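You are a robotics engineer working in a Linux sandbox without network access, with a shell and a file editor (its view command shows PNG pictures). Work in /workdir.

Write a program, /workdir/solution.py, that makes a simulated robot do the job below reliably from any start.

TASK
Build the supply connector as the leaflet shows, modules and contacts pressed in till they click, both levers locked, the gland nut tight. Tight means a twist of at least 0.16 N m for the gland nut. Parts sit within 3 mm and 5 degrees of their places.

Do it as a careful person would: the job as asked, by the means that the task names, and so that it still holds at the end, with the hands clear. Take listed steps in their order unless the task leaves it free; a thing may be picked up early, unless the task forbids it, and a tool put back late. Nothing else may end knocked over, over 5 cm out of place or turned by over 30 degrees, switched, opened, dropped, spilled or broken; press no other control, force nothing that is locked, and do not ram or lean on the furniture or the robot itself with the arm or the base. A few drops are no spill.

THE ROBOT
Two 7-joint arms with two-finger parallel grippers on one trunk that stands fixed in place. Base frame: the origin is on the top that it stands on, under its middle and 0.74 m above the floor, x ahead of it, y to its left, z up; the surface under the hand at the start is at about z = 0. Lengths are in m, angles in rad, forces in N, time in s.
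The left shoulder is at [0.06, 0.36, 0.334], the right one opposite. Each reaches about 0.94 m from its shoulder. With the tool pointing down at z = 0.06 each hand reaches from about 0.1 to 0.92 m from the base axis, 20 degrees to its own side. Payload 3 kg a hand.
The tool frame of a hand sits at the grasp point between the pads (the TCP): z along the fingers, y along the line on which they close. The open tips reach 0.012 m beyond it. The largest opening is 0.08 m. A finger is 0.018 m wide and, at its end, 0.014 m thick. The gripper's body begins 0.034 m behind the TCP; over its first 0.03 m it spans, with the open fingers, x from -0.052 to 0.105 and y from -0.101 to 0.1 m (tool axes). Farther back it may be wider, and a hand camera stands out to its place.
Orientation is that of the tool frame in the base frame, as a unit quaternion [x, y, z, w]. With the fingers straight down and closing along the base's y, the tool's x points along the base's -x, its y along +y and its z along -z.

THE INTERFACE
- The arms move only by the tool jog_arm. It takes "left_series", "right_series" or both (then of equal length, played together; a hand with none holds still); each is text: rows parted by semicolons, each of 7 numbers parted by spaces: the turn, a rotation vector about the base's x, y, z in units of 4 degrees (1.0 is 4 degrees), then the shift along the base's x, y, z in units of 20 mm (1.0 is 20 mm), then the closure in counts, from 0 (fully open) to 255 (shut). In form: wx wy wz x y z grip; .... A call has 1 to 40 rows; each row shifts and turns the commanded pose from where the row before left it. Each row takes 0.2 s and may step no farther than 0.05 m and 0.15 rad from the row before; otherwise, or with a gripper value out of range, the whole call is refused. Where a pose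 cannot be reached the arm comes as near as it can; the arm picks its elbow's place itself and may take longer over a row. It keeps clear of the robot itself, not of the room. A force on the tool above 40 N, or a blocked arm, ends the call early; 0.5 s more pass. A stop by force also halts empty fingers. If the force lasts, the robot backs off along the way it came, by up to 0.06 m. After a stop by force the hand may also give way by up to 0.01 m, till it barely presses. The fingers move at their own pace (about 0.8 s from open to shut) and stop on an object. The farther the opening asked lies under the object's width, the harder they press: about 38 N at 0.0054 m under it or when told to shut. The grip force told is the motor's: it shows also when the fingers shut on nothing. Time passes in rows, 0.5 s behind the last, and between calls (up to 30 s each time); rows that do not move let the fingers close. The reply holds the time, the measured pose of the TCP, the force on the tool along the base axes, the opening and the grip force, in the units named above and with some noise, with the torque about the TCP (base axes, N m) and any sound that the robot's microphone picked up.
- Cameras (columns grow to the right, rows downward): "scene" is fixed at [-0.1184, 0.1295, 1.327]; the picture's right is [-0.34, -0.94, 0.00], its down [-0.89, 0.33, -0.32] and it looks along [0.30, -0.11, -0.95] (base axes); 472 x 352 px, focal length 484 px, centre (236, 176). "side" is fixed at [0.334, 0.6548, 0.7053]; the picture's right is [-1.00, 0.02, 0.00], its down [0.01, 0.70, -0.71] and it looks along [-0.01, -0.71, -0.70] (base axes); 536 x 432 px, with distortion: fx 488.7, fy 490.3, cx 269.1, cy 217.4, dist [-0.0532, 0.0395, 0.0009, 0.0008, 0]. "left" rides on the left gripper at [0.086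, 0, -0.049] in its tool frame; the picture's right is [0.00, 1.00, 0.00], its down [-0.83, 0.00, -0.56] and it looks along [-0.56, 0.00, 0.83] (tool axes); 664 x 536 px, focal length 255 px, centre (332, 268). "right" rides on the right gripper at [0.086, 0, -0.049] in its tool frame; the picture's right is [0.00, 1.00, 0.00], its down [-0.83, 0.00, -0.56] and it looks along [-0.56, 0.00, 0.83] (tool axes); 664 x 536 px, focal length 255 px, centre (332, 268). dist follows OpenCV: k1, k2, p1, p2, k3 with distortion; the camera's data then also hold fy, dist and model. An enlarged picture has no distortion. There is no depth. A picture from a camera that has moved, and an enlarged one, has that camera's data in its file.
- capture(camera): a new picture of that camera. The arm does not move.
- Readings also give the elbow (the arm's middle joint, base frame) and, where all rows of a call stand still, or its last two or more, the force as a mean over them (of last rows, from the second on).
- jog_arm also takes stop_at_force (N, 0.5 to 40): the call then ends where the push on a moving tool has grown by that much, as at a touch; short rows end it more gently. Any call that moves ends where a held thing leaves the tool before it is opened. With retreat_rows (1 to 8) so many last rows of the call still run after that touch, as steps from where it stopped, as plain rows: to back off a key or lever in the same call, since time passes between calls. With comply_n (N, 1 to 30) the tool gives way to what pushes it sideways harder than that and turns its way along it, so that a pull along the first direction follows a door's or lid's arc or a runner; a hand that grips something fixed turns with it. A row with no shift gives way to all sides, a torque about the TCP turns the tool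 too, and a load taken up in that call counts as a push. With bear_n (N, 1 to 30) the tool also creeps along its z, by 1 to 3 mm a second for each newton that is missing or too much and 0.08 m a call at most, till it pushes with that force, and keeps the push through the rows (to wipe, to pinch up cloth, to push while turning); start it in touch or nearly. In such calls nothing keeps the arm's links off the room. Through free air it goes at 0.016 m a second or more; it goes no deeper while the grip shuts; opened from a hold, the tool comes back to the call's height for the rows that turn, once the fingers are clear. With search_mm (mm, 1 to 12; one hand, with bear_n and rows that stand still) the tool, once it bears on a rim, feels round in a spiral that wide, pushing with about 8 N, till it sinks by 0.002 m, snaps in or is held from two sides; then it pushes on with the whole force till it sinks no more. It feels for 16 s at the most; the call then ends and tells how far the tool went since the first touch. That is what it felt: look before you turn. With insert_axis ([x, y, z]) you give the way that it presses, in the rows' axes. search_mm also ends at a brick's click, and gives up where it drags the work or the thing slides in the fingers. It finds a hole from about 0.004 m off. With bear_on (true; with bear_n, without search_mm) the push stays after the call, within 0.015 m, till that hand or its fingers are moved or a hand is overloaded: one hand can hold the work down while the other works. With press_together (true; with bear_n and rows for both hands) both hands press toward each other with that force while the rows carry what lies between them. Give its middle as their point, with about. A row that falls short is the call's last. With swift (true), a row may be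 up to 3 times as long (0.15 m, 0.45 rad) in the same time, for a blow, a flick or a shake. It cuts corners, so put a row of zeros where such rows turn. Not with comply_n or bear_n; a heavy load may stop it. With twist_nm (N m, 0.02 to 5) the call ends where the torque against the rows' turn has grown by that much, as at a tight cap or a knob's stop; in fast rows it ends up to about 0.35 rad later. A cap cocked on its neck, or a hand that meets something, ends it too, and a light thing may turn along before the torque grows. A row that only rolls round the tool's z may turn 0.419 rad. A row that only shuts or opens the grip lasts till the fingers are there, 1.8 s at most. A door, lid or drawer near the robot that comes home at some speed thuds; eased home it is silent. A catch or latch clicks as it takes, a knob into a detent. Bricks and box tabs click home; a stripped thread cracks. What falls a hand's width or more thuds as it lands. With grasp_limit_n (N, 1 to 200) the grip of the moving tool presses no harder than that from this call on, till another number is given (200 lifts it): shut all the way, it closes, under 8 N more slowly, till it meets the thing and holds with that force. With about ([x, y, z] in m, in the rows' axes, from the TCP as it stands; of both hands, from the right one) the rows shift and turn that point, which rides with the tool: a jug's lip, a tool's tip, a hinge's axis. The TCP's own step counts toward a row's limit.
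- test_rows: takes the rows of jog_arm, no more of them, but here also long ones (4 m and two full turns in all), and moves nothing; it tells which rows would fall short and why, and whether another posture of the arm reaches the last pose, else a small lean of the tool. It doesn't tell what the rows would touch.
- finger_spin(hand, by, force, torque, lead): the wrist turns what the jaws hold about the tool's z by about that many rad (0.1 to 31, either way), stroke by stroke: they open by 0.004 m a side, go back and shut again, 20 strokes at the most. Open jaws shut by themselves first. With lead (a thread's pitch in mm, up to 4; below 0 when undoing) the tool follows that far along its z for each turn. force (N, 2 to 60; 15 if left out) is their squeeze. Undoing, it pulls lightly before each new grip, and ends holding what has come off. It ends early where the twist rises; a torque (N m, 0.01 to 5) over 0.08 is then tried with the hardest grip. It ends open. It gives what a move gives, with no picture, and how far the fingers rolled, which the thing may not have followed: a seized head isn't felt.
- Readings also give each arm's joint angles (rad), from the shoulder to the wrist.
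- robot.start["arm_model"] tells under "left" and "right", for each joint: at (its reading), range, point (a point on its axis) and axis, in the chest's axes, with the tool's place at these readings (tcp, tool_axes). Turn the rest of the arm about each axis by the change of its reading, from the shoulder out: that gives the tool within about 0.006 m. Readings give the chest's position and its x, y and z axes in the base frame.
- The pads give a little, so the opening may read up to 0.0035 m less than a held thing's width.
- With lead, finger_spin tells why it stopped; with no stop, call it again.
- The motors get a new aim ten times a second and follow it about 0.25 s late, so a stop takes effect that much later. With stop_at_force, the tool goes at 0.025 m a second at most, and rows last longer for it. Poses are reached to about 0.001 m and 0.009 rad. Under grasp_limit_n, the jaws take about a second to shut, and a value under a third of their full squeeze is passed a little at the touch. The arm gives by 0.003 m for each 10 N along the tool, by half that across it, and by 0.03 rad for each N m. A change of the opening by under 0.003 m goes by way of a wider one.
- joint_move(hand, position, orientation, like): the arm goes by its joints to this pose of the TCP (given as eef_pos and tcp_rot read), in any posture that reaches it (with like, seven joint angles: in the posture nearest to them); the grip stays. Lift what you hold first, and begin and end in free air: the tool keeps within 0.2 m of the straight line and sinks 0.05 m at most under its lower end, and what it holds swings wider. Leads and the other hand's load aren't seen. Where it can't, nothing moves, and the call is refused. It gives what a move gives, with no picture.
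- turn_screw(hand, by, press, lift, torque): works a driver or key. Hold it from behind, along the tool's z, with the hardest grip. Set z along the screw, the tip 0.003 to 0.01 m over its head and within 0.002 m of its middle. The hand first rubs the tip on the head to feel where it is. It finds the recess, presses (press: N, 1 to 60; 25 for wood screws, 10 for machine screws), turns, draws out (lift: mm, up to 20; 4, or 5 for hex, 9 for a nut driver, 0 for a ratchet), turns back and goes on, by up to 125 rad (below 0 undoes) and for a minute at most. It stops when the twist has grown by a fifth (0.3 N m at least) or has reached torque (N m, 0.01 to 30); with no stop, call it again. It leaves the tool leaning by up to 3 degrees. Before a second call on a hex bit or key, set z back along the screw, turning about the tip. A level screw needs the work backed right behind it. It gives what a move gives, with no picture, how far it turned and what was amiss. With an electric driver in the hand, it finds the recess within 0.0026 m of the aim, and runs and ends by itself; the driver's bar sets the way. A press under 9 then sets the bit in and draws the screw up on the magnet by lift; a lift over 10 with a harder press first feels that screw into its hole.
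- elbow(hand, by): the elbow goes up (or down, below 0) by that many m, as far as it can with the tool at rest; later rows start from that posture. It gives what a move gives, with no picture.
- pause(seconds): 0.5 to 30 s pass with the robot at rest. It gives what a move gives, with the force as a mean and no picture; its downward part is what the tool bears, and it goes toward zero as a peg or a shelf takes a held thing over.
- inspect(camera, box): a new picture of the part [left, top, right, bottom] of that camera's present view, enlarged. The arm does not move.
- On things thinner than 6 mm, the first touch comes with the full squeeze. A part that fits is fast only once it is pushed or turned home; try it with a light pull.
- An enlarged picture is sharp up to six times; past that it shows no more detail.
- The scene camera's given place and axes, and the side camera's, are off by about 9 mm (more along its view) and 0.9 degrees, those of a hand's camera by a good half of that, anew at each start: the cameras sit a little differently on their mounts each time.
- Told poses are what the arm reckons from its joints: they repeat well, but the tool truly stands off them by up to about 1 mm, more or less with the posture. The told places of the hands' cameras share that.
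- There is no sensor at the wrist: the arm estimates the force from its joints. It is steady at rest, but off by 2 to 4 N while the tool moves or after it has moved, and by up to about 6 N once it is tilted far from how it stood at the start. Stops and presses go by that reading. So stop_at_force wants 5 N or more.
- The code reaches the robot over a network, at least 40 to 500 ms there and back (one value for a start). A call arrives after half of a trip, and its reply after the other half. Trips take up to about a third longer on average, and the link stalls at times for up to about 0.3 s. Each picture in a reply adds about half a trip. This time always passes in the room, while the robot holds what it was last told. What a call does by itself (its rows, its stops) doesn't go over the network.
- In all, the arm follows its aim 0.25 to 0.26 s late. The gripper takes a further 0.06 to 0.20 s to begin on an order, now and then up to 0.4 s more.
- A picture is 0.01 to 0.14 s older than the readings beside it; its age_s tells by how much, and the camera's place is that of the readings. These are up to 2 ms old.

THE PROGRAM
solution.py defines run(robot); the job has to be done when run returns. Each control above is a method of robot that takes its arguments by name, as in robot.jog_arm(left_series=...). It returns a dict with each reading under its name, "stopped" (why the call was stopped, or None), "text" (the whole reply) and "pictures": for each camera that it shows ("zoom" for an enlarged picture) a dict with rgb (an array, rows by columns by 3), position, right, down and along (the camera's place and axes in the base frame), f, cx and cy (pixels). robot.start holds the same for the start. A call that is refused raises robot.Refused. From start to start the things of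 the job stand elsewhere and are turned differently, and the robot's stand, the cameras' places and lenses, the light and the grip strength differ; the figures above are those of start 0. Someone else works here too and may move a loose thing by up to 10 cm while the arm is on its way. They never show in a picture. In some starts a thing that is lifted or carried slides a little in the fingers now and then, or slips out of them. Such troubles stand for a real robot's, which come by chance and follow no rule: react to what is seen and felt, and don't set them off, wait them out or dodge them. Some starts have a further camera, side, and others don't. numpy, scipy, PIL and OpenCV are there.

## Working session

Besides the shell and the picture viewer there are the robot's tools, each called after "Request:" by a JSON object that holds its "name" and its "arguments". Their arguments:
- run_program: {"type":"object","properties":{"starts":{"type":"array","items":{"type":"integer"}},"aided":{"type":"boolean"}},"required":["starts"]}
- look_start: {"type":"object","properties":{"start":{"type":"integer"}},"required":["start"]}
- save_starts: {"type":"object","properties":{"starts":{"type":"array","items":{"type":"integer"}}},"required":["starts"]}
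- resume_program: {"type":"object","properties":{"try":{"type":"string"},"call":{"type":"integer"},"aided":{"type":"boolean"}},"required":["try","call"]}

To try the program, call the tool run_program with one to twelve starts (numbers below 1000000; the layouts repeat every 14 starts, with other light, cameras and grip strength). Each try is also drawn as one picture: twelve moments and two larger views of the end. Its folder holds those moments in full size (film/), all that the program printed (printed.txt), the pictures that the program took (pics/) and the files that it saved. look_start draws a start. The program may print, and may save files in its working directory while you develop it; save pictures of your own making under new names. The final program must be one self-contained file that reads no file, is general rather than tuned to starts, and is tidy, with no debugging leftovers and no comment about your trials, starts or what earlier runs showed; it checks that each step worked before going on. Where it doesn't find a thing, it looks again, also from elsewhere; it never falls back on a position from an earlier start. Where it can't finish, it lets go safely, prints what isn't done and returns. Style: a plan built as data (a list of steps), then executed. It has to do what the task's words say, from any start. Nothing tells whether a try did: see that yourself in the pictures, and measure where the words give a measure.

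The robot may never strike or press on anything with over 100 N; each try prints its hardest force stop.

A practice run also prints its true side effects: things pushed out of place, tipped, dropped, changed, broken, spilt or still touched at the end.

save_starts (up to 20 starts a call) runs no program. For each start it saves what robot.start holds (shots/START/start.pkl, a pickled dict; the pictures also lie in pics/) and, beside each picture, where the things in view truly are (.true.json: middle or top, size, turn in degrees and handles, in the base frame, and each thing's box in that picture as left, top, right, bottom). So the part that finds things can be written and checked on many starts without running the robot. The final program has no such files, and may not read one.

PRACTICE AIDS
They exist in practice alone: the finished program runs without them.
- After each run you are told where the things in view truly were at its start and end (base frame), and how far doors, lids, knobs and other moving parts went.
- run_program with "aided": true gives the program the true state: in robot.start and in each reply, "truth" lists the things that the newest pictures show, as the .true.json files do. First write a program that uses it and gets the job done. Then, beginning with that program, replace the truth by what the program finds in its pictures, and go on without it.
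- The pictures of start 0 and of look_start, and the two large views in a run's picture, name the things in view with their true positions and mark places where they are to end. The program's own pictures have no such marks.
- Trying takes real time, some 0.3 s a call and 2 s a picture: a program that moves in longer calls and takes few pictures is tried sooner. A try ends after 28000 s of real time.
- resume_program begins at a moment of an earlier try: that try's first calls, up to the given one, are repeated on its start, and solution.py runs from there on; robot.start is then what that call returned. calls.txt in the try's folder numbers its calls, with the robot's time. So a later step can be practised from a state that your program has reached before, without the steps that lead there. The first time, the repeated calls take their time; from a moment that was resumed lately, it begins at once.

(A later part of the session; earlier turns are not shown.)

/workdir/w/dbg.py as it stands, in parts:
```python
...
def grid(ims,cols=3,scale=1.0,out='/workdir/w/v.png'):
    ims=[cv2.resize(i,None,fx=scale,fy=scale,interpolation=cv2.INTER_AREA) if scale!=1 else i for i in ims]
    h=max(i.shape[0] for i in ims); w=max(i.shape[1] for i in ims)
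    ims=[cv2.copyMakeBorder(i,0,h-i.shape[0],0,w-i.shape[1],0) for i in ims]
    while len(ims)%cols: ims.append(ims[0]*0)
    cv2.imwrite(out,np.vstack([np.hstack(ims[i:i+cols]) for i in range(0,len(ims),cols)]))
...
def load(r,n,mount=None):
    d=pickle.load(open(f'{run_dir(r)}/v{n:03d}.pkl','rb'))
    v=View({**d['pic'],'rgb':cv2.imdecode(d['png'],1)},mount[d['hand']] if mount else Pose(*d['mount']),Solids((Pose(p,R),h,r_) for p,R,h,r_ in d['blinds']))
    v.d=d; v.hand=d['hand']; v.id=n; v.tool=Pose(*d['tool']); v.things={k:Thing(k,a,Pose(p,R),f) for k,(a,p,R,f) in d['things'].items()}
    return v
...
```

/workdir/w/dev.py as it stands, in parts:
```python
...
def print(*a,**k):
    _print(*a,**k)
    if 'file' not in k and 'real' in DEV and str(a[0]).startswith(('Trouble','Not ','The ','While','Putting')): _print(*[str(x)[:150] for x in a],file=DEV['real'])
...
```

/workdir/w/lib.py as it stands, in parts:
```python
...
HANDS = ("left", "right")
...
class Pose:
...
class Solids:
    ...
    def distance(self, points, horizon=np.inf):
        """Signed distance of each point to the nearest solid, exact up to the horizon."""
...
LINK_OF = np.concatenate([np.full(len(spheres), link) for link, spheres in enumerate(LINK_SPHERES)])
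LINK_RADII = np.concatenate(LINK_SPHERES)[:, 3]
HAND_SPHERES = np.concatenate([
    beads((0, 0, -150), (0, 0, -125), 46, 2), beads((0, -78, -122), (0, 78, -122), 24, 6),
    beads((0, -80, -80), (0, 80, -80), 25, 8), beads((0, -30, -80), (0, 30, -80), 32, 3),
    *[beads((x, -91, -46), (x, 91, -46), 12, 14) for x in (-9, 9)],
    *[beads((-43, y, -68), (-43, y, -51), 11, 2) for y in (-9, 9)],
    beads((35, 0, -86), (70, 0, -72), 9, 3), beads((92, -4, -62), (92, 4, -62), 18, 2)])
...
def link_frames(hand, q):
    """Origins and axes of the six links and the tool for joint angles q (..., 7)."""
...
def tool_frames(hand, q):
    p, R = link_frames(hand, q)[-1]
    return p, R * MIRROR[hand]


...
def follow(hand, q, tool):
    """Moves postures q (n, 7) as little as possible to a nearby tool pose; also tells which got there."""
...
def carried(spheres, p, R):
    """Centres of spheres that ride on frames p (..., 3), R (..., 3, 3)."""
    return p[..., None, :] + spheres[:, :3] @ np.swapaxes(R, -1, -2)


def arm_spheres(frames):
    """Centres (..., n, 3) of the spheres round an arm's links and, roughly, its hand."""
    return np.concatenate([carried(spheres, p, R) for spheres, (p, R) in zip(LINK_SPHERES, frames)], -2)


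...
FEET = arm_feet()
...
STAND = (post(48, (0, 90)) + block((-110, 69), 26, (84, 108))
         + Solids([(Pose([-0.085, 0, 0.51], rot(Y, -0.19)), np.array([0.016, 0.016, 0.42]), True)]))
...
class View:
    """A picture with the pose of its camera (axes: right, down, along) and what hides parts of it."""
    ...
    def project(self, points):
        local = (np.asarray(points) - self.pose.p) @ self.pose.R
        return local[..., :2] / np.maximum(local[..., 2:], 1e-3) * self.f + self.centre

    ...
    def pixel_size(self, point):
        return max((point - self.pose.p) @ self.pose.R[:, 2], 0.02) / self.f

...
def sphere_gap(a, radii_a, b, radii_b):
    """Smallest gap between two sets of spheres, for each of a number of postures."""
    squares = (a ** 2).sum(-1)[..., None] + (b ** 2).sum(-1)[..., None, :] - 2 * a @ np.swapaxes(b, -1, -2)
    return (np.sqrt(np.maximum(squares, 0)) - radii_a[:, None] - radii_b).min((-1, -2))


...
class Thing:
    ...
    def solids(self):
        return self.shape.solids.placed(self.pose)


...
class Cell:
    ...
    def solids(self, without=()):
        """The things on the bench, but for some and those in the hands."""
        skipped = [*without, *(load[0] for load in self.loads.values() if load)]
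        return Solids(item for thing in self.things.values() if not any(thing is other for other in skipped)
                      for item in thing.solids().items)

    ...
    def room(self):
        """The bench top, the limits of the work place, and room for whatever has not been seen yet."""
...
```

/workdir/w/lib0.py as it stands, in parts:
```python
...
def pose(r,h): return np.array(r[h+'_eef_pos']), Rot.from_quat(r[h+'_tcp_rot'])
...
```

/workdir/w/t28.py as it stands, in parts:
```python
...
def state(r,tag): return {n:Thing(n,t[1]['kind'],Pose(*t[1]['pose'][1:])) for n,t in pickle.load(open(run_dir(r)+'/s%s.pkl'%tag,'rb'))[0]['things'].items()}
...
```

```bash
cd /workdir && ls runs/039_start54 | head -30; ls runs/039_start54/pics | head -10; ls runs/039_start54/pics | wc -l; cat w/dev.py; cat w/dbg.py; cat w/log.sh; grep -n -m40 "" runs/039_start54/calls.log | cut -c1-220
```

```text
calls.log
calls.txt
film
film.png
pics
printed.txt
s14_0.pkl
s14_1.pkl
s15_0.pkl
s15_1.pkl
s15_2.pkl
s15_3.pkl
s16_0.pkl
s16_1.pkl
s17_0.pkl
s17_1.pkl
s17_2.pkl
s18_0.pkl
s18_1.pkl
s18_2.pkl
s19_0.pkl
s20_0.pkl
solution.py
v123.pkl
v124.pkl
v125.pkl
v126.pkl
v127.pkl
v128.pkl
v129.pkl
401_zoom.json
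401_zoom.png
405_zoom.json
405_zoom.png
411_zoom.json
411_zoom.png
421_zoom.json
421_zoom.png
423_zoom.json
423_zoom.png
198


# ===== development hooks =====
import pickle, time, traceback, sys
np.set_printoptions(precision=4,suppress=True,linewidth=200)
def short(r): return ' | '.join(l for l in r['text'].split('\n') if not l.startswith(('left_','right_','chest','clock','left joints allow','right joints allow')))
def show(P): return '%s yaw %.2f tilt %.2f'%(np.round(P.p*1e3,2),np.arctan2(P.R[1,0],P.R[0,0])/DEG,np.arccos(np.clip(P.R[2,2],-1,1))/DEG)
DEBUG=print
DEV=dict(n=0,calls=0,log=open('calls.log','w'),tag='',truth={})
def gaps(cell,h,q):
    c=arm_spheres(link_frames(h,q)); T=tool_frames(h,q); o=HANDS[1-HANDS.index(h)]; oc=arm_spheres(link_frames(o,cell.joints(o)))
    f=lambda a:'%d@%d'%(a.min()*1e3,a.argmin()); out=''
    for nm,S in (('feet',FEET),('stand',STAND)):
        d=S.distance(c)-LINK_RADII
        out+=' %s links %s hand %s'%(nm,[f(d[:,LINK_OF==k].min(1)) for k in range(2,6)],f((S.distance(carried(HAND_SPHERES,*T))-HAND_SPHERES[:,3]).min(1)))
    g=lambda i,j:f(sphere_gap(c[:,LINK_OF==i],LINK_RADII[LINK_OF==i],c[:,LINK_OF==j],LINK_RADII[LINK_OF==j]))
    return out+' other '+f(sphere_gap(c[:,LINK_OF>0],LINK_RADII[LINK_OF>0],oc,LINK_RADII))+' self %s'%{(i,j):g(i,j) for i,j in ((0,5),(0,6),(1,4),(1,5),(1,6),(2,6),(4,6))}+' room '+f(joint_room(q))
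_ask=Cell.ask
def ask(self,control,**k):
    DEV['calls']+=1
    h=k.get('hand') or k.get('camera') or ('left' if 'left_series' in k else 'right')
    try: r=_ask(self,control,**k)
    except Exception as e:
        print('EXC',DEV['calls'],control,e,file=DEV['log'],flush=True); DEV['calls']-=1
        if control=='joint_move': print('EXC from',self.joints(h).tolist(),'to',np.round(k['like'],3).tolist(),gaps(self,h,np.linspace(self.joints(h),k['like'],30)),file=DEV['log'],flush=True)
        raise
    o={a:(len(b.split(';')) if a.endswith('series') else b) for a,b in k.items() if a not in('position','orientation','like','hand','camera')}
    if h in HANDS:
        print(DEV['calls'],'t=%.1f'%r['clock'],control,h,o,'p',np.round(self.tool(h).p*1e3,1),'F',r[h+'_contact_force'],'open %.1f'%(r[h+'_opening']*1e3),'g',r[h+'_grasp_force'],('q %s drift %.2f'%(r[h+'_joint angles'],np.abs(self.joints(h)-k['like']).max()) if control=='joint_move' else ''),'' if control in('inspect','capture') else short(r),file=DEV['log'],flush=True)
    if r.get('truth'): DEV['truth']=r['truth']
    return r
Cell.ask=ask
_look=Cell.look
def look(self,hand,box=None):
    v=_look(self,hand,box); DEV['n']+=1; v.id=DEV['n']
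    pic=self.now['pictures'][hand if box is None else 'zoom']
    pickle.dump(dict(png=cv2.imencode('.png',v.rgb)[1],pic={a:b for a,b in pic.items() if a!='rgb'},hand=hand,mount=(self.mounts[hand].p,self.mounts[hand].R),
        blinds=[(p.p,p.R,h,r) for p,h,r in v.blinds.items],tool=(self.tool(hand).p,self.tool(hand).R),opening=self.opening(hand),call=DEV['calls'],truth=self.now.get('truth'),
        things={n:(t.kind,t.pose.p,t.pose.R,t.fitted) for n,t in self.things.items()},
        load=self.loads[hand] and (self.loads[hand][0].name,self.loads[hand][1].p,self.loads[hand][1].R),caller=[f.name for f in traceback.extract_stack()[-5:-1]]),open('v%03d.pkl'%DEV['n'],'wb'))
    print('     view',DEV['n'],file=DEV['log'],flush=True)
    return v
Cell.look=look
def dump(cell,tag):
    d={k:v for k,v in cell.__dict__.items() if k not in('robot','now')}
    def enc(x):
        if isinstance(x,Pose): return ('Pose',x.p,x.R)
        if isinstance(x,Thing): return ('Thing',{k:enc(v) for k,v in x.__dict__.items()})
        if isinstance(x,dict): return {k:enc(v) for k,v in x.items()}
        if isinstance(x,tuple): return ('tuple',[enc(v) for v in x])
        return x
    pickle.dump((enc(d),DEV['calls'],DEV['n'],{k:v for k,v in cell.now.items() if k!='pictures'},cell.robot.start['pictures']),open(f's{tag}.pkl','wb')); _print('STATE',tag,'call',DEV['calls'])
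def restore(robot,path):
    d,DEV['calls'],DEV['n'],now,pics=pickle.load(open(path,'rb'))
    def dec(x):
        if isinstance(x,dict): return {k:dec(v) for k,v in x.items()}
        if isinstance(x,tuple):
            if x[0]=='Pose': return Pose(x[1],x[2])
            if x[0]=='Thing': return Thing(**dec(x[1]))
            return tuple(dec(v) for v in x[1])
        return x
    robot.start.update({**now,**robot.start,'pictures':pics})
    cell=Cell(robot); cell.__dict__.update(dec(d))
    for h,l in cell.loads.items():
        if l: cell.loads[h]=cell.things[l[0].name],l[1]
    return cell
def from_truth(cell,robot):
    LAY=pickle.load(open('/workdir/w/layouts.pkl','rb'))
    for k,L in LAY.items():
        c=[t['centre'] for t in robot.start['truth'] if t['name']=='connector leaflet'][0]
        a,p,R=L['leaflet']
        if np.linalg.norm((p+R@[.0965,0,0]-c)[:2])<.003: break
    print('layout',k)
    for n,(a,p,R) in L.items():
        n={'contact':'first contact','contact2':'second contact'}.get(n,n); cell.things[n]=Thing(n,a,Pose(p,R),a in('housing','leaflet'))
    cell.searching=False; cell.set_housing(cell.housing)
def checkpoint(cell,step):
    n=[s.title for s in PLAN].index(step.title)
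    dump(cell,'%d_%d'%(n,cell.tries)); return 'step %d cpu %d'%(n,time.process_time())
_print=print
def print(*a,**k):
    _print(*a,**k)
    if 'file' not in k and 'real' in DEV and str(a[0]).startswith(('Trouble','Not ','The ','While','Putting')): _print(*[str(x)[:150] for x in a],file=DEV['real'])
DEBUG=_print
import cv2, numpy as np, json, glob, pickle
from lib import *
def overlay(view, items, others=None, gamma=0.7, zoom=1):
    g=(255*(view.rgb[...,::-1]/255.)**gamma).astype(np.uint8)
    g=cv2.resize(g,None,fx=zoom,fy=zoom,interpolation=cv2.INTER_CUBIC) if zoom!=1 else g.copy()
    for shape,pose in items:
        m=Marks(view,shape,pose,others or Solids(),0)
        sup=Match([m],[np.eye(6)]).support(np.zeros(6)) if len(m.weight) else []
        for p,a,s in zip(m.pixels,m.across,sup):
            t=a[::-1]*[1,-1]*2; p=(p+.5)*zoom-.5
            cv2.line(g,tuple(np.round((p-t)*16).astype(int)),tuple(np.round((p+t)*16).astype(int)),(0,int(255*min(1,s*1.5)),int(255*min(1,2*(1-s)))),1,cv2.LINE_AA,4)
    return g
def grid(ims,cols=3,scale=1.0,out='/workdir/w/v.png'):
    ims=[cv2.resize(i,None,fx=scale,fy=scale,interpolation=cv2.INTER_AREA) if scale!=1 else i for i in ims]
    h=max(i.shape[0] for i in ims); w=max(i.shape[1] for i in ims)
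    ims=[cv2.copyMakeBorder(i,0,h-i.shape[0],0,w-i.shape[1],0) for i in ims]
    while len(ims)%cols: ims.append(ims[0]*0)
    cv2.imwrite(out,np.vstack([np.hstack(ims[i:i+cols]) for i in range(0,len(ims),cols)]))
def label(im,t,at=(4,14)):
    cv2.putText(im,t,at,0,.5,(0,0,0),3); cv2.putText(im,t,at,0,.5,(0,255,255),1); return im
def old(n):
    import meas
    c=meas.L(n); R=c['R']
    return View(dict(position=c['t'],right=R[:,0],down=R[:,1],along=R[:,2],f=c['f'],cx=c['cx'],cy=c['cy'],rgb=c['rgb']))
def show(P): return '%s yaw %.2f tilt %.2f'%(np.round(P.p*1e3,2),np.arctan2(P.R[1,0],P.R[0,0])/DEG,np.arccos(np.clip(P.R[2,2],-1,1))/DEG)
def run_dir(r): return sorted(glob.glob(f'/workdir/runs/{r}*'))[-1] if not str(r).startswith('/') else r
def load(r,n,mount=None):
    d=pickle.load(open(f'{run_dir(r)}/v{n:03d}.pkl','rb'))
    v=View({**d['pic'],'rgb':cv2.imdecode(d['png'],1)},mount[d['hand']] if mount else Pose(*d['mount']),Solids((Pose(p,R),h,r_) for p,R,h,r_ in d['blinds']))
    v.d=d; v.hand=d['hand']; v.id=n; v.tool=Pose(*d['tool']); v.things={k:Thing(k,a,Pose(p,R),f) for k,(a,p,R,f) in d['things'].items()}
    return v
def count(r): return len(glob.glob(run_dir(r)+'/v*.pkl'))
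np.set_printoptions(precision=4,suppress=True,linewidth=200)
def mounts(r): return {h:Pose(*m) for h,m in pickle.load(open('/workdir/w/mounts.pkl','rb'))[run_dir(r)].items()}
def rect(v,P,ur,vr,s=0.2,step=10,gamma=.7):
    "plane z=0 of pose P; u along P.x, v along P.y; mm"
    u,w=np.meshgrid(np.arange(*ur,s),np.arange(*vr,s)); px=v.project(P(np.stack([u,w,0*u],-1)*MM)).astype(np.float32)
    g=cv2.remap(np.ascontiguousarray(v.rgb[...,::-1]),px,None,cv2.INTER_CUBIC); g=(255*(g/255.)**gamma).astype(np.uint8); o=g.copy()
    for a in range(-1000,1000,step):
        x=int(round((a-ur[0])/s)); y=int(round((a-vr[0])/s)); cv2.line(o,(x,0),(x,len(g)),(0,255,255)); cv2.line(o,(0,y),(g.shape[1],y),(0,255,255))
    g=cv2.addWeighted(g,.8,o,.2,0)
    for a in range(-1000,1000,step):
        x=int(round((a-ur[0])/s)); y=int(round((a-vr[0])/s)); cv2.putText(g,str(a),(x+1,10),0,.33,(0,255,255)); cv2.putText(g,str(a),(0,y-1),0,.33,(0,255,255))
    return g
#!/bin/bash
# log.sh RUN [from-pattern]: the program's own lines
f=$(ls -d /workdir/runs/$1* | tail -1)/calls.log
sed -n "/${2:-.}/,\$p" $f | grep -v '^[0-9]\|^     view\|^STATE\|^  cand\|^  tint\|^  round\|^FOUND' | cut -c1-${W:-190}
1:STATE 14_0 call 358
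2:===== the gasket on the housing 0 step 14 cpu 0
3:pick gasket ('left', '[ 0.   62.25 12.18] yaw -90.00 tilt 140.00', 73, np.float64(7.7), Nudge(skew=0.0, offset=0.0, leeway=0.0))
4:359 t=562.4 jog_arm left {'left_series': 1, 'grasp_limit_n': 200} p [248.1 -70.5 154.5] F [-0.8, -0.7, -0.5] open 72.5 g 0.0  stops so far: 1, the hardest at 40 N
5:360 t=564.4 joint_move left {} p [ 224.2 -189.3  129.1] F [-0.3, 1.2, 0.7] open 72.5 g 0.0 q [0.532, 0.443, 0.668, 2.368, -0.223, 0.077, -2.646] drift 0.07 stops so far: 1, the hardest at 40 N
6:361 t=566.4 joint_move left {} p [ 202.1 -246.5   64.1] F [-0.7, 1.7, -0.3] open 72.5 g 0.0 q [0.904, 0.73, 0.363, 2.239, -0.197, -0.426, -3.454] drift 0.08 stops so far: 1, the hardest at 40 N
7:362 t=566.4 inspect left {'box': [131, 18, 544, 351]} p [ 202.1 -246.5   64.1] F [-0.7, 1.7, -0.3] open 72.5 g 0.0  
8:     view 123
9:loose gasket [ 196.91 -342.22   11.38] yaw -2.57 tilt 0.00 moved [-0.2  1.6  1.4] 0.71 284
10:363 t=568.2 jog_arm left {'left_series': 4} p [ 200.8 -255.1   53. ] F [-0.1, 1.3, -0.1] open 72.5 g 0.2  stops so far: 1, the hardest at 40 N
11:364 t=571.0 jog_arm left {'left_series': 10, 'stop_at_force': 8} p [ 199.7 -280.8   24.9] F [0.2, 2.7, 0.4] open 72.5 g 0.1  the left wrist leant on something, up to 7 N | stops so far: 1, the hardest at 40 N
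12:365 t=573.8 jog_arm left {'left_series': 1, 'grasp_limit_n': 2} p [ 199.7 -279.7   23.7] F [-0.5, 2.0, 0.4] open 42.1 g 3.0  the left wrist leant on something, up to 13 N | stops so far: 1, the hardest at 40 N
13:gripped 42.1 [-0.0064  0.3351  0.142 ]
14:366 t=575.5 jog_arm left {'left_series': 5} p [ 199.7 -279.5   78.9] F [0.3, 0.8, -1.1] open 41.9 g 1.7  stops so far: 1, the hardest at 40 N
15:367 t=575.5 inspect left {'box': [44, 0, 631, 474]} p [ 199.7 -279.5   78.9] F [0.3, 0.8, -1.1] open 41.9 g 1.7  
16:     view 124
17:held gasket moved [-12.3   0.5   9.7] [-0.  -9.8  0.2] 0.67 218
18:368 t=579.4 joint_move left {} p [ 200.1 -280.    78.5] F [-1.0, 2.0, 0.7] open 0.0 g 0.9 q [1.009, 0.723, 0.255, 2.129, -0.38, -0.349, -3.213] drift 1.58 stops so far: 1, the hardest at 40 N | stopped (left hand): th
19:369 t=580.9 pause right {'seconds': 0.8} p [ 534.8 -360.   846.8] F [0.4, -2.0, -1.0] open 35.6 g 0.0  stops so far: 1, the hardest at 40 N
20:Trouble with the gasket on the housing: the gasket slipped out of the fingers
21:370 t=582.6 jog_arm left {'left_series': 5} p [ 200.4 -279.8  128.4] F [-0.1, 1.0, -0.8] open 0.0 g 0.2  stops so far: 1, the hardest at 40 N
22:STATE 14_1 call 370
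23:===== the gasket on the housing 1 step 14 cpu 9
24:371 t=584.6 joint_move left {} p [ 461.4 -226.2  294.5] F [-0.4, 0.5, -0.6] open 0.0 g 0.7 q [0.665, 0.344, 0.276, 2.025, -0.379, 0.063, -2.323] drift 0.05 stops so far: 1, the hardest at 40 N
25:372 t=586.5 joint_move left {} p [627.9 -53.4 493.4] F [-0.1, -0.8, -1.7] open 0.0 g 0.4 q [0.475, 0.075, 0.155, 1.888, -0.199, 0.368, -1.595] drift 0.02 stops so far: 1, the hardest at 40 N
26:373 t=588.5 joint_move left {} p [651.9 169.5 688. ] F [-0.4, -0.9, -1.4] open 0.0 g 0.6 q [0.3, -0.187, 0.023, 1.742, -0.124, 0.689, -0.782] drift 0.07 stops so far: 1, the hardest at 40 N
27:374 t=590.4 joint_move left {} p [534.3 360.1 846.9] F [-0.7, -1.4, -2.0] open 0.0 g 0.9 q [0.007, -0.45, -0.005, 1.597, 0.002, 1.005, -0.002] drift 0.01 stops so far: 1, the hardest at 40 N
28:375 t=592.4 joint_move right {} p [ 535.3 -238.8  463. ] F [0.2, -2.1, -0.7] open 35.6 g 0.0 q [0.19, -0.34, 0.073, 2.149, -0.049, 1.145, 0.351] drift 0.01 stops so far: 1, the hardest at 40 N
29:376 t=594.4 joint_move right {} p [ 301.6 -245.1  193.1] F [-0.3, -0.7, -0.6] open 35.6 g 0.1 q [0.389, -0.234, 0.145, 2.698, -0.105, 1.283, 0.714] drift 0.02 stops so far: 1, the hardest at 40 N
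30:377 t=594.4 inspect right {'box': [147, 16, 581, 366]} p [ 301.6 -245.1  193.1] F [-0.3, -0.7, -0.6] open 35.6 g 0.1  
31:     view 125
32:378 t=596.5 joint_move right {} p [ 330.2 -317.8  197.6] F [-0.7, -0.7, -1.1] open 35.6 g 0.1 q [0.316, -0.244, -0.162, 2.686, -0.035, 1.281, 0.218] drift 0.03 stops so far: 1, the hardest at 40 N
33:379 t=596.5 inspect right {'box': [126, 10, 536, 341]} p [ 330.2 -317.8  197.6] F [-0.7, -0.7, -1.1] open 35.6 g 0.1  
34:     view 126
35:380 t=598.8 joint_move right {} p [ 302.2 -433.6  193.3] F [0.0, -0.7, -1.7] open 35.6 g 0.1 q [0.066, -0.332, -0.515, 2.761, 0.059, 1.257, -0.543] drift 0.01 stops so far: 1, the hardest at 40 N
36:381 t=598.8 inspect right {'box': [79, 17, 512, 367]} p [ 302.2 -433.6  193.3] F [0.0, -0.7, -1.7] open 35.6 g 0.1  
37:     view 127
38:  cand gasket [ 197.68 -332.76   10.  ] yaw -2.72 tilt 0.00 1.13
39:FOUND gasket [ 197.68 -332.76   10.  ] yaw -2.72 tilt 0.00 1.13 False
40:pick gasket ('left', '[  0.   -61.75  12.53] yaw 90.00 tilt 150.00', 73, np.float64(6.0), Nudge(skew=0.0, offset=0.0, leeway=0.0))
```

```bash
cd /workdir && grep -n "leant\|touched\|bumped\|struck" runs/039_start54/calls.log runs/036_start54/calls.log | cut -c1-330; grep -n "^368 " runs/039_start54/calls.log | cut -c150-600; cat src/b_kin.py
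```

```text
runs/039_start54/calls.log:11:364 t=571.0 jog_arm left {'left_series': 10, 'stop_at_force': 8} p [ 199.7 -280.8   24.9] F [0.2, 2.7, 0.4] open 72.5 g 0.1  the left wrist leant on something, up to 7 N | stops so far: 1, the hardest at 40 N
runs/039_start54/calls.log:12:365 t=573.8 jog_arm left {'left_series': 1, 'grasp_limit_n': 2} p [ 199.7 -279.7   23.7] F [-0.5, 2.0, 0.4] open 42.1 g 3.0  the left wrist leant on something, up to 13 N | stops so far: 1, the hardest at 40 N
ift 1.58 stops so far: 1, the hardest at 40 N | stopped (left hand): the held thing left the tool; the commanded pose is now the measured one


# -------------------------------------------------------------------- arms

JOINT_LOW = np.array([-2.862, -1.728, -2.862, 0.105, -2.862, -0.576, -3.648])
JOINT_HIGH = np.array([2.862, 1.728, 2.862, 3.037, 2.862, 3.124, 2.077])
SHOULDER = np.array([0.06, -0.36, 0.334])
UPPER_ARM = np.array([0.0825, 0, 0.316])
FOREARM = np.array([-0.0825, 0, 0.384])
WRIST = np.array([-0.088, 0, 0.2068])
MIRROR = {"right": np.array([1.0, 1, 1]), "left": np.array([1.0, -1, 1])}
CAMERA = Pose([0.08585, 0, -0.04947], rot(Y, -34.21 * DEG) @ rot(Z, 90 * DEG))


def beads(a, b, radius, count):
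    """Spheres (x, y, z, radius) along a line given in mm."""
    return np.c_[np.linspace(a, b, count), np.full(count, radius)] * MM


LINK_SPHERES = [
    np.r_[beads((0, 0, -190), (0, -35, -75), 57, 3), beads((0, -70, 0), (0, -40, 0), 60, 2)],
    np.r_[beads((0, 70, 0), (0, 40, 0), 60, 2), beads((0, 35, 75), (0, 0, 160), 57, 3)],
    np.r_[beads((0, 0, -110), (0, 0, -70), 57, 2), beads((42, 35, -35), (82, 55, 0), 57, 2)],
    np.r_[beads((0, -55, 0), (-42, -35, 40), 57, 2), beads((-82, 0, 80), (-82, 0, 120), 57, 2)],
    np.r_[beads((0, 0, -230), (0, 15, -205), 56, 2), beads((0, 62, -170), (0, 92, -60), 36, 5),
          beads((0, 80, 0), (0, 50, 0), 52, 2)],
    np.r_[beads((0, 0, 0), (-45, 0, 0), 50, 2), beads((-88, 0, -45), (-88, 0, 25), 48, 3)],
    np.r_[beads((0, 0, -140), (0, 0, -140), 50, 1), beads((0, -72, -115), (0, 72, -115), 33, 4),
          beads((0, -72, -65), (0, 72, -65), 35, 4), beads((-38, 0, -58), (92, 0, -62), 22, 4),
          beads((0, -45, -8), (0, 45, -8), 22, 4)],
]
LINK_OF = np.concatenate([np.full(len(spheres), link) for link, spheres in enumerate(LINK_SPHERES)])
LINK_RADII = np.concatenate(LINK_SPHERES)[:, 3]
HAND_SPHERES = np.concatenate([
    beads((0, 0, -150), (0, 0, -125), 46, 2), beads((0, -78, -122), (0, 78, -122), 24, 6),
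    beads((0, -80, -80), (0, 80, -80), 25, 8), beads((0, -30, -80), (0, 30, -80), 32, 3),
    *[beads((x, -91, -46), (x, 91, -46), 12, 14) for x in (-9, 9)],
    *[beads((-43, y, -68), (-43, y, -51), 11, 2) for y in (-9, 9)],
    beads((35, 0, -86), (70, 0, -72), 9, 3), beads((92, -4, -62), (92, 4, -62), 18, 2)])
FINGER_SPHERES = np.concatenate([
    *[beads((x, y, -2), (x, y, 9), 3.6, 4) for x in (-5.6, 0, 5.6) for y in (3.5, 11)],
    *[beads((x, 13, -8), (x, 20, -21), 5, 4) for x in (-5, 5)], beads((0, 16, -27), (0, 16, -27), 11, 1)])


def link_frames(hand, q):
    """Origins and axes of the six links and the tool for joint angles q (..., 7)."""
    axes, R = [], np.eye(3)
    for joint, axis in enumerate((Z, Y, Z, Y, Z, Y, Z)):
        R = R @ rot(axis, q[..., joint])
        axes.append(R)
    shoulder = np.broadcast_to(SHOULDER, q.shape[:-1] + (3,))
    elbow = shoulder + axes[2] @ UPPER_ARM
    wrist = elbow + axes[3] @ FOREARM
    origins = [shoulder, shoulder, shoulder + axes[2][..., 2] * UPPER_ARM[2], elbow, wrist, wrist,
               wrist + axes[5] @ WRIST]
    return [(p * MIRROR[hand], R * MIRROR[hand][:, None]) for p, R in zip(origins, axes)]


def tool_frames(hand, q):
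    p, R = link_frames(hand, q)[-1]
    return p, R * MIRROR[hand]


def postures(hand, tool, count=90, last_joint=None):
    """Joint angles that put the tool at a pose, for a spread of angles of the last joint."""
    mirror = MIRROR[hand]
    q7 = np.linspace(JOINT_LOW[6], JOINT_HIGH[6], count) if last_joint is None else last_joint
    R6 = (tool.R * np.outer(mirror, mirror)) @ rot(Z, -q7)
    back = np.einsum("nji,nj->ni", R6, SHOULDER - tool.p * mirror + R6 @ WRIST)
    upper, fore = np.linalg.norm(UPPER_ARM), np.linalg.norm(FOREARM)
    cos_elbow = ((back ** 2).sum(1) - upper ** 2 - fore ** 2) / (2 * upper * fore)
    q4 = np.arccos(np.clip(cos_elbow, -1, 1)) + np.arctan2(*UPPER_ARM[::2]) - np.arctan2(*FOREARM[::2])
    seen = -(rot(Y, -q4) @ UPPER_ARM + FOREARM)
    sin_q5 = -back[:, 1] / seen[:, 0]
    valid = (np.abs(cos_elbow) < 1) & (np.abs(sin_q5) < 1)
    near = np.arcsin(np.clip(sin_q5, -1, 1))
    found = []
    for q5 in (near, np.copysign(np.pi, near) - near):
        q6 = np.arctan2(seen[:, 0] * np.cos(q5), seen[:, 2]) - np.arctan2(back[:, 0], back[:, 2])
        q6 = (q6 + 1) % (2 * np.pi) - 1
        R3 = R6 @ rot(Y, -q6) @ rot(Z, -q5) @ rot(Y, -q4)
        for sign in (1, -1):
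            q1 = np.arctan2(sign * R3[:, 1, 2], sign * R3[:, 0, 2])
            q2 = sign * np.arccos(np.clip(R3[:, 2, 2], -1, 1))
            q3 = np.arctan2(sign * R3[:, 2, 1], -sign * R3[:, 2, 0])
            found.append(np.c_[q1, q2, q3, q4, q5, q6, q7][valid])
    q = np.concatenate(found)
    return q[joint_room(q) > 0]


def joint_room(q):
    return np.minimum(q - JOINT_LOW, JOINT_HIGH - q).min(-1)


def follow(hand, q, tool):
    """Moves postures q (n, 7) as little as possible to a nearby tool pose; also tells which got there."""
    q = q.copy()
    twist = MIRROR[hand].prod()
    for _ in range(6):
        frames = link_frames(hand, q)
        p, R = frames[-1][0], frames[-1][1] * MIRROR[hand]
        error = np.c_[tool.p - p, 0.5 * np.cross(R.transpose(0, 2, 1), tool.R.T).sum(1)]
        axes = np.stack([R_[..., k] for (_, R_), k in zip(frames, (2, 1, 2, 1, 2, 1, 2))], 1) * twist
        levers = p[:, None] - np.stack([origin for origin, _ in frames], 1)
        jacobian = np.concatenate([np.cross(axes, levers), axes], 2)
        normal = jacobian.transpose(0, 2, 1) @ jacobian + 1e-4 * np.eye(6)
        q += np.clip((jacobian @ np.linalg.solve(normal, error[..., None]))[..., 0], -0.3, 0.3)
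    return q, (np.linalg.norm(error[:, :3], axis=1) < MM) & (np.linalg.norm(error[:, 3:], axis=1) < 0.01)


def finger_spheres(opening):
    one = FINGER_SPHERES + [0, opening / 2, 0, 0]
    return np.r_[one, one * [1, -1, 1, 1]]


def carried(spheres, p, R):
    """Centres of spheres that ride on frames p (..., 3), R (..., 3, 3)."""
    return p[..., None, :] + spheres[:, :3] @ np.swapaxes(R, -1, -2)


def arm_spheres(frames):
    """Centres (..., n, 3) of the spheres round an arm's links and, roughly, its hand."""
    return np.concatenate([carried(spheres, p, R) for spheres, (p, R) in zip(LINK_SPHERES, frames)], -2)


def arm_feet():
    feet = Solids()
    for side in (360, -360):
        feet += post(70, (0, 60), (60, side)) + post(60, (0, 145), (60, side))
        feet += block((-95, 82), (side - 95, side + 95), (0, 20))
        feet += block((-85, 30), (side - 65, side + 65), (0, 85))
    return feet


FEET = arm_feet()
COLUMNS = post(70, (50, 330), (60, 360)) + post(70, (50, 330), (60, -360))     # the robot keeps its hands off these
STAND = (post(48, (0, 90)) + block((-110, 69), 26, (84, 108))
         + Solids([(Pose([-0.085, 0, 0.51], rot(Y, -0.19)), np.array([0.016, 0.016, 0.42]), True)]))
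```

```bash
cd /workdir && cat src/h_grasps.py; ls runs/039_start54/film
```

```text
# ------------------------------------------------------------------ grasps

HOVER = 0.055
LEANS = np.radians([0, 15, 30, 35, 40, 45, 50, 60, 75, 90, 105, 120, 130, 135, 140, 145, 150, 165, 180])
PLAYS = np.array([16, 10, 6, 4]) * MM      # by how much the fingers open wider than a part that they take
LETTING_GO = 4 * MM


def spots(xs, ys, zs, cost=lambda x, y, z: 0):
    return [(x, y, z, cost(x, y, z)) for x, y, z in product(xs, ys, zs)]


# For each kind: closing lines, each with the width and with places for the middle of the pads and their costs.
# All is in mm and in the part's axes.
GRIPS = {
    "frame": [(X, 38.6, spots([0], range(-56, 57, 14), (20, 22, 9), lambda x, y, z: abs(y) / 30 + abs(z - 20) / 5)),
              (Y, 43.2, spots([0], [0], [19], lambda x, y, z: 3))],
    "module": [(X, 30, spots([0], (-5.5, 0, 5.5), (10, 20, 27, 32), lambda x, y, z: abs(y) / 5 + abs(z - 27) / 6)),
               (Y, 18, spots((-6, 0, 6), [0], (10, 20, 30), lambda x, y, z: 2 + abs(x) / 6)),
               (Z, 36, spots([0], (-5.5, 5.5), [18]))],
    "contact": [(X, 11, spots([0], (0, -4, 4, -6, 6, -8, 8), (24, 28, 32), lambda x, y, z: y * y / 16 + abs(z - 28) / 6)),
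                (X, 8, spots([0], (-7, 7, -9, 9), [5], lambda x, y, z: 9)), (Z, 34, spots((-5.5, -8), [0], [17]))],
    "gasket": [(X, 57.2, spots([0], range(-60, 61, 10), (9.5, 10.5), lambda x, y, z: abs(y) / 40 + z - 9.5)),
               (Y, 5.2, spots((-10, 0, 10), (-79.5, 79.5), [10.5], lambda x, y, z: 3 + abs(x) / 10)),
               (X, 5.2, spots((-26, 26), (-30, 0, 30), [10.5], lambda x, y, z: 3 + abs(y) / 30))],
    "hood": [(X, 55.4, spots([0], range(-36, 37, 12), [52], lambda x, y, z: abs(y) / 10)),
             *[(rot(Z, yaw * DEG) @ X, 27.8, spots([0], [0], (77, 80), lambda x, y, z: z / 3 - 23)) for yaw in range(0, 180, 30)]],
    "plug": [(X, 18.8, spots([0], (-5, 0, 5), (12, 18, 23), lambda x, y, z: abs(y) / 2.5 + abs(z - 23) / 6)),
             (Z, 24, spots([-3], [0], [12]))],
    "nut": [(X, 34, spots([0], (-5, 0, 5), (8, 11.5, 14), lambda x, y, z: abs(y) / 2 + abs(z - 11.5) / 3)),
            (Y, 39.3, spots([0], [0], [9], lambda x, y, z: 4)), (Z, 26, spots([0], [0], [13]))],
}


@dataclass
class Grasp:
    tool: Pose          # in the part's axes
    width: float
    cost: float = 0.0
    openings: tuple = (0, np.inf)       # between which the fingers get past the part


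@dataclass
class Goals:
    """Poses that a part may be brought to, each with a surcharge, and the height from which it comes down to them."""
    poses: list
    surcharges: np.ndarray
    approach: float


@dataclass(frozen=True)
class Nudge:
    """By how much the hand stands off a grasp where there is no room for it; the closing fingers bring the part along."""
    skew: float = 0.0       # about the vertical
    offset: float = 0.0     # along the closing line
    leeway: float = 0.0     # how much of the safety margin round the hand's body is given up

    def apply(self, p, R):
        R = rot(Z, self.skew) @ R
        return p + R[..., 1] * self.offset, R

    def tool(self, pose):
        return Pose(*self.apply(pose.p, pose.R))


NUDGES = sorted((Nudge(skew * DEG, offset * MM, leeway * MM)
                 for skew, offset, leeway in product((0, 17, -17, 30, -30), (0, 12, -12, 26, -26), (0, 4))),
                key=lambda nudge: (nudge.leeway, abs(nudge.skew) + 30 * abs(nudge.offset)))


@dataclass
class Pick:
    """How a hand takes a part."""
    hand: str
    grasp: Grasp
    nudge: Nudge
    pose: Pose          # the part's, among those in which it looks the same
    opening: float
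    postures: np.ndarray


@cache
def grasps(kind):
    """The grasps in which the hand's body keeps off the part, the cheapest first."""
    def gap(tool, spheres):
        return (SHAPES[kind].solids.distance(tool(spheres[:, :3])) - spheres[:, 3]).min()

    found = []
    for line, width, places in GRIPS[kind]:
        by_the_ends = line is Z
        leans = np.unique([LEANS, -LEANS]) if SHAPES[kind].symmetry or not by_the_ends else [0]
        for (*spot, cost), lean, closing in product(places, leans, (line, -line)):
            along = rot(line, lean) @ (X if by_the_ends else -Z)
            tool = Pose(np.array(spot) * MM - along * PAD_MIDDLE, np.c_[np.cross(closing, along), closing, along])
            openings = [opening for opening in width * MM + PLAYS if all(
                gap(backed(tool, back), finger_spheres(opening)) > 0.7 * MM for back in (0, 8 * MM, 16 * MM))]
            if openings and gap(tool, HAND_SPHERES) > 2 * MM:
                widest = WIDEST if openings[0] == width * MM + PLAYS[0] else openings[0]
                found.append(Grasp(tool, width * MM, cost + (6 if by_the_ends else 3 * abs(lean)), (openings[-1], widest)))
    return sorted(found, key=lambda grasp: grasp.cost)


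def twins(thing, pose):
    """The poses in which a thing looks the same; a round one has its x level in the first."""
    if thing.shape.symmetry == 0:
        pose = pose * Pose(R=rot(Z, np.arctan2(-pose.R[2, 0], pose.R[2, 1] + 1e-9)))
    angles = np.linspace(0, 2 * np.pi, thing.shape.symmetry or 24, endpoint=False)
    poses = look_alikes(thing.shape, pose) if thing.kind in ("gasket", "plug") else [pose]
    return [pose * Pose(R=rot(Z, angle)) for pose in poses for angle in angles]


def backed(tool, distance=HOVER):
    return tool.shifted(-tool.R[:, 2] * distance)


def room_costs(space, options, poses, play, nudge=None):
    """What it costs for want of room to use each grasp (rows) on a part at each of some poses; inf if it can't be.

    The hand leaves straight up. To take a part (with a nudge, which may be none at all) it comes along its fingers.
    """
    part_p, part_R = np.array([pose.p for pose in poses]), np.array([pose.R for pose in poses])
    p = part_p + np.einsum("kij,nj->nki", part_R, [grasp.tool.p for grasp in options])
    p, R = (nudge or Nudge()).apply(p, part_R @ np.array([grasp.tool.R for grasp in options])[:, None])
    wider, leeway = (play + 2 * abs(nudge.offset), nudge.leeway) if nudge else (play, 0)
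    checks = [(0, 0, wider), (0.4 * HOVER, 0, LETTING_GO)] + [(0, 0.4 * HOVER, wider), (0, HOVER, wider)] * bool(nudge)
    widths = np.array([[grasp.width] for grasp in options])
    possible = np.array([[not nudge or grasp.openings[0] <= grasp.width + wider <= grasp.openings[1]] for grasp in options])
    slack = np.where(possible & (R[..., 2, 2] < -0.4) & (np.abs(R[..., 2, 1]) < 0.4), ROOMY, -1)
    for width, (up, back, extra) in product(np.unique(widths), checks):
        rows = (widths == width) & (slack > 0)
        if rows.any():
            there = space.tool_slack(p[rows] + Z * up - R[rows][..., 2] * back, R[rows], width + extra, leeway)
            slack[rows] = np.minimum(slack[rows], there)
    return np.where(slack > 0, MM / (np.abs(slack) + MM) + 4 * np.abs(R[..., 2, 1]) + 1 + R[..., 2, 2], np.inf)


def handiest(cell, space, tools, costs, approach=None, start=None):
    """Cost and number of the best of some tool poses that an arm can come to, and its postures on the way there.

    It comes down from a height, or else along its fingers.
    """
    best = np.inf, None, None
    for k in np.argsort(costs)[:24]:
        if costs[k] < best[0] - 0.5:
            way = [tools[k].shifted(Z * (approach or HOVER))] + [backed(tools[k])] * (approach is None)
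            q, cost = cell.ranked(space.hand, *space.postures_along([tools[k], *way]), start)
            if len(q) and costs[k] + 0.5 * cost[0] < best[0]:
                best = costs[k] + 0.5 * cost[0], k, q
    return best


def plan_pick(cell, thing, goals, nudge=Nudge()):
    """The handiest way to take a thing so that it can be brought to one of some goals; None if there is none."""
    starts, random = twins(thing, thing.pose), np.random.default_rng(cell.tries)
    spaces = {hand: cell.space(hand, [thing], other_at_rest=True) for hand in HANDS}
    whims = dict(zip(HANDS, random.uniform(0, max(cell.tries - 1, 0), 2)))
    plays = PLAYS[:2] if nudge.skew else PLAYS
    best_cost, best, options = np.inf, None, grasps(thing.kind)
    for first in range(0, len(options), 40):
        batch = [grasp for grasp in options[first:first + 40] if grasp.cost < best_cost - 1.5]
        if not batch:
            break
        taking = np.stack([room_costs(spaces["left"], batch, starts, play, nudge) + 0.7 * k
                           for k, play in enumerate(plays)], 2)
        usable = np.flatnonzero(np.isfinite(taking).any((1, 2)))
        if not len(usable):
            continue
        batch, taking = [batch[n] for n in usable], taking[usable]
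        leaving = room_costs(spaces["left"], batch, goals.poses, LETTING_GO) + goals.surcharges
        own = [grasp.cost for grasp in batch] + random.uniform(0, max(cell.tries - 1, 0), len(batch))
        least = own + taking.min((1, 2)) + leaving.min(1)
        for n, hand in product(np.argsort(least)[:12], HANDS):
            if least[n] + whims[hand] < best_cost - 1.5:
                grasp, space = batch[n], spaces[hand]
                tools = [nudge.tool(pose * grasp.tool) for pose in starts]
                cost, k, q = handiest(cell, space, tools, taking[n].min(1), start=REST_POSTURE)
                if cost < np.inf:
                    tools = [pose * grasp.tool for pose in goals.poses]
                    cost += own[n] + whims[hand] + handiest(cell, space, tools, leaving[n], goals.approach, q[0])[0]
                if cost < best_cost:
                    opening = grasp.width + plays[taking[n, k].argmin()] + 2 * abs(nudge.offset)
                    best_cost, best = cost, Pick(hand, grasp, nudge, starts[k], opening, q)
    DEBUG("pick", thing.name, best and (best.hand, show(best.grasp.tool), round(best.opening * 1e3), round(best_cost, 1), nudge))
    return best


def plan_delivery(cell, hand, goals):
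    """The number of the best goal for the part as it sits in the fingers, and the postures above it; or Nones."""
    thing, held = cell.loads[hand]
    space, grasp = cell.space(hand), Grasp(held.inv(), max(cell.opening(hand), thing.width))
    space.load = space.load[:0]
    costs = room_costs(space, [grasp], goals.poses, LETTING_GO)[0] + goals.surcharges
    return handiest(cell, space, [pose * grasp.tool for pose in goals.poses], costs, goals.approach)[1:]


def ways_to_lie(thing):
    """The attitudes in which a part may be put down, the most useful first."""
    if thing.kind == "contact":
        return [ON_FACE, np.eye(3)]
    return [np.eye(3), *SORTS[thing.kind].tumbles, UPSIDE_DOWN]


def free_spots(cell, thing):
    """Goals for putting a thing down on open bench."""
    solids = cell.solids([thing]) + FEET + STAND + COLUMNS
    places = np.array(list(product(np.arange(0.2, 0.49, 0.02), cell.housing.p[1] + np.arange(-0.44, 0.45, 0.02), [0.004])))
    room = solids.distance(places, 0.2) - thing.shape.radius
    merit = np.minimum(room, 0.08) - 0.04 * np.linalg.norm(places - thing.middle, axis=1)
    poses, surcharges = [], []
    for _ in range(4):
        k = merit.argmax()
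        for (rank, attitude), yaw in product(enumerate(ways_to_lie(thing)), np.arange(12) * 30 * DEG):
            for spin in (0, np.pi) if attitude[2, 2] < 0.9 else (0,):
                pose = resting(thing.shape, rot(Z, yaw) @ attitude @ rot(Z, spin)).shifted(places[k] * [1, 1, 0])
                if solids.distance(pose(thing.shape.skin), 0.02).min() > 8 * MM:
                    poses += [pose.shifted(Z * drop * MM) for drop in (0, 4)]
                    surcharges += [5 * rank + 20 * (0.08 - merit[k]) + drop for drop in (0, 4)]
        merit = merit - 0.05 * (np.linalg.norm(places - places[k], axis=1) < 0.12)
    return Goals(poses or [thing.pose], np.array(surcharges or [0.0]), HOVER)
00_0s.png
01_39s.png
02_76s.png
03_164s.png
04_229s.png
05_319s.png
06_439s.png
07_605s.png
08_786s.png
09_988s.png
10_1157s.png
11_1319s.png
```

```bash
cd /workdir/w && cat t28.py | head -30; sed -n '1,3p' ../runs/039_start54/calls.txt | cut -c1-200; grep -n "^36[2-8]\b" ../runs/039_start54/calls.txt | cut -c1-300; cat > t42.py <<'E'
from dbg import *
from t28 import state
cell=state('039','14_0')
q0=np.array([0.904, 0.73, 0.363, 2.239, -0.197, -0.426, -3.454])
p,R=tool_frames('left',q0)
q,_=follow('left',q0[None],Pose([.1997,-.28,.024],R)); q=q[0]; print(q)
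fr=link_frames('left',q); c=arm_spheres(fr)
for i,(p,R) in enumerate(fr): print(i,p*1e3)
for nm,S in [('feet',FEET),('stand',STAND),('room',cell.room())]+[(n,t.solids()) for n,t in cell.things.items()]:
    d=S.distance(c)-LINK_RADII
    h=(S.distance(carried(HAND_SPHERES,*tool_frames('left',q)))-HAND_SPHERES[:,3])
    if min(d[LINK_OF>1].min(),h.min())<.05: print(nm,[int(d[LINK_OF==k].min()*1e3) for k in range(2,7)],int(h.min()*1e3))
for i in range(7): print(i,[int(1e3*sphere_gap(c[LINK_OF==i],LINK_RADII[LINK_OF==i],c[LINK_OF==j],LINK_RADII[LINK_OF==j])) for j in range(7)])
E
python t42.py
```

```text
from dbg import *
def ex(r): return [n for n in range(1,count(r)+1) if 'examine' in pickle.load(open(f'{run_dir(r)}/v{n:03d}.pkl','rb'))['caller']]
def state(r,tag): return {n:Thing(n,t[1]['kind'],Pose(*t[1]['pose'][1:])) for n,t in pickle.load(open(run_dir(r)+'/s%s.pkl'%tag,'rb'))[0]['things'].items()}
if __name__=='__main__':
  ims=[]
  for r,name,P in (('035_start49','contact',Pose(np.array([328.46,-195.12,15.69])*MM,rot(Z,-84.47*DEG)@ON_FACE)),('035_start51','second contact',None),('035_start48','beige module',None),('035_start52','blue module',None)):
    T=state(r,'sur'); S=SHAPES.get(name,SHAPES['contact']); P=P or T[name].pose
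    for n in ex(r)[:3]:
        v=load(r,n); f=fit_shape([v],S,P,freedom(v.pose.R.T[:2]*MM)); c=v.project(f.pose(S.middle)).astype(int); c=np.clip(c,190,v.size-190)
        ims.append(label(overlay(v,[(S,f.pose)])[c[1]-190:c[1]+190,c[0]-190:c[0]+190],'%.2f'%f.share))
  grid(ims,6,.7)
1 1.4 s jog_arm
2 2.5 s jog_arm
3 4.2 s joint_move
362:362 566.6 s inspect
363:363 568.2 s jog_arm
364:364 571.0 s jog_arm
365:365 573.8 s jog_arm
366:366 575.5 s jog_arm
367:367 575.7 s inspect
368:368 579.4 s joint_move
[ 0.9819  0.8788  0.3241  2.0727 -0.1646 -0.4168 -3.4777]
0 [ 60. 360. 334.]
1 [ 60. 360. 334.]
2 [195.1412 157.6598 535.6216]
3 [201.0064 101.5733 475.4041]
4 [179.6901 -82.2987 128.9954]
5 [179.6901 -82.2987 128.9954]
6 [ 199.7 -280.    24. ]Traceback (most recent call last):
  File "/workdir/w/t42.py", line 9, in <module>
    for nm,S in [('feet',FEET),('stand',STAND),('room',cell.room())]+[(n,t.solids()) for n,t in cell.things.items()]:
                                                       ^^^^^^^^^
AttributeError: 'dict' object has no attribute 'room'
```

```bash
cd /workdir/w && sed -i "s/('room',cell.room())\]/]/; s/cell.things.items/cell.items/" t42.py && python t42.py | tail -12; python - <<'E'
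from dbg import *
ims=[load('039',n).rgb[...,::-1] for n in (123,124)]
grid(ims,2,.8)
E
```

```text
green module [393, 253, 72, 29, 61] 64
black module [386, 248, 73, 28, 78] 80
first contact [376, 234, 82, 35, 83] 84
second contact [372, 232, 68, 21, 77] 78
beige module [375, 244, 84, 40, 115] 116
0 [-120, -39, 92, 213, 299, 351, 461]
1 [-39, -120, -67, 70, 186, 337, 439]
2 [92, -67, -114, -9, 70, 237, 345]
3 [213, 70, -9, -114, -78, 92, 201]
4 [299, 186, 70, -78, -112, -51, 19]
5 [351, 337, 237, 92, -51, -100, -56]
6 [461, 439, 345, 201, 19, -56, -100]
```

View /workdir/w/v.png

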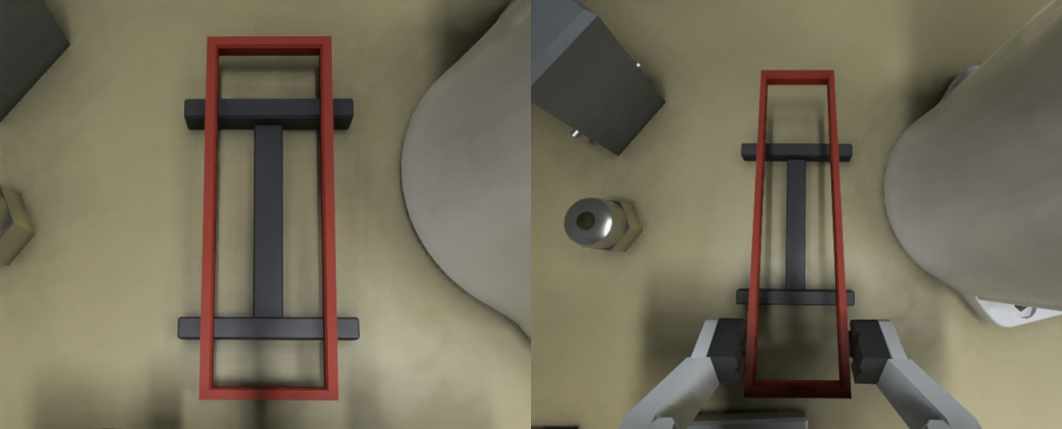

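```bash
cd /workdir/w && python t42.py | sed -n '9,22p'; grep -rn "leant" ../runs/*/calls.log ../runs/*/printed.txt 2>/dev/null | cut -c1-260 | head
```

```text
feet [278, 343, 152, 137, 36] 36
stand [169, 199, 36, 75, 154] 157
housing [400, 274, 84, 46, 12] 14
right lever [447, 303, 91, 59, 5] 7
frame [391, 264, 80, 40, 42] 43
gasket [527, 387, 160, 129, -5] 29
rest [547, 407, 181, 149, 1] 49
orange module [401, 258, 72, 31, 45] 49
white module [410, 265, 76, 38, 31] 35
blue module [380, 245, 77, 32, 97] 98
green module [393, 253, 72, 29, 61] 64
black module [386, 248, 73, 28, 78] 80
first contact [376, 234, 82, 35, 83] 84
second contact [372, 232, 68, 21, 77] 78
../runs/039_start54/calls.log:11:364 t=571.0 jog_arm left {'left_series': 10, 'stop_at_force': 8} p [ 199.7 -280.8   24.9] F [0.2, 2.7, 0.4] open 72.5 g 0.1  the left wrist leant on something, up to 7 N | stops so far: 1, the hardest at 40 N
../runs/039_start54/calls.log:12:365 t=573.8 jog_arm left {'left_series': 1, 'grasp_limit_n': 2} p [ 199.7 -279.7   23.7] F [-0.5, 2.0, 0.4] open 42.1 g 3.0  the left wrist leant on something, up to 13 N | stops so far: 1, the hardest at 40 N
```

```bash
cd /workdir/w && cat > t43.py <<'E'
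from dbg import *
import sys
ims=[]
for s in (0,2,5):
  st=pickle.load(open(f'/workdir/shots/{s}/start.pkl','rb'))
  for cam in ('scene','side'):
    if cam not in st['pictures']: continue
    v=View(st['pictures'][cam]); k=1.5
    g=cv2.resize(v.rgb[...,::-1],None,fx=k,fy=k,interpolation=cv2.INTER_CUBIC).copy()
    for h in HANDS:
        c=arm_spheres(link_frames(h,np.array(st[h+'_joint angles'])))
        for p,r,l in zip(c,LINK_RADII,LINK_OF):
            if (p-v.pose.p)@v.pose.R[:,2]>.1 and l in(2,3,4,5): cv2.circle(g,tuple((v.project(p)*k).astype(int)),int(r/v.pixel_size(p)*k),[(0,0,0),(0,0,0),(255,0,0),(0,255,0),(0,0,255),(255,0,255)][l])
    ims.append(g)
grid(ims[:4],2,.9)
E
python t43.py
```

```text
(no output)
```

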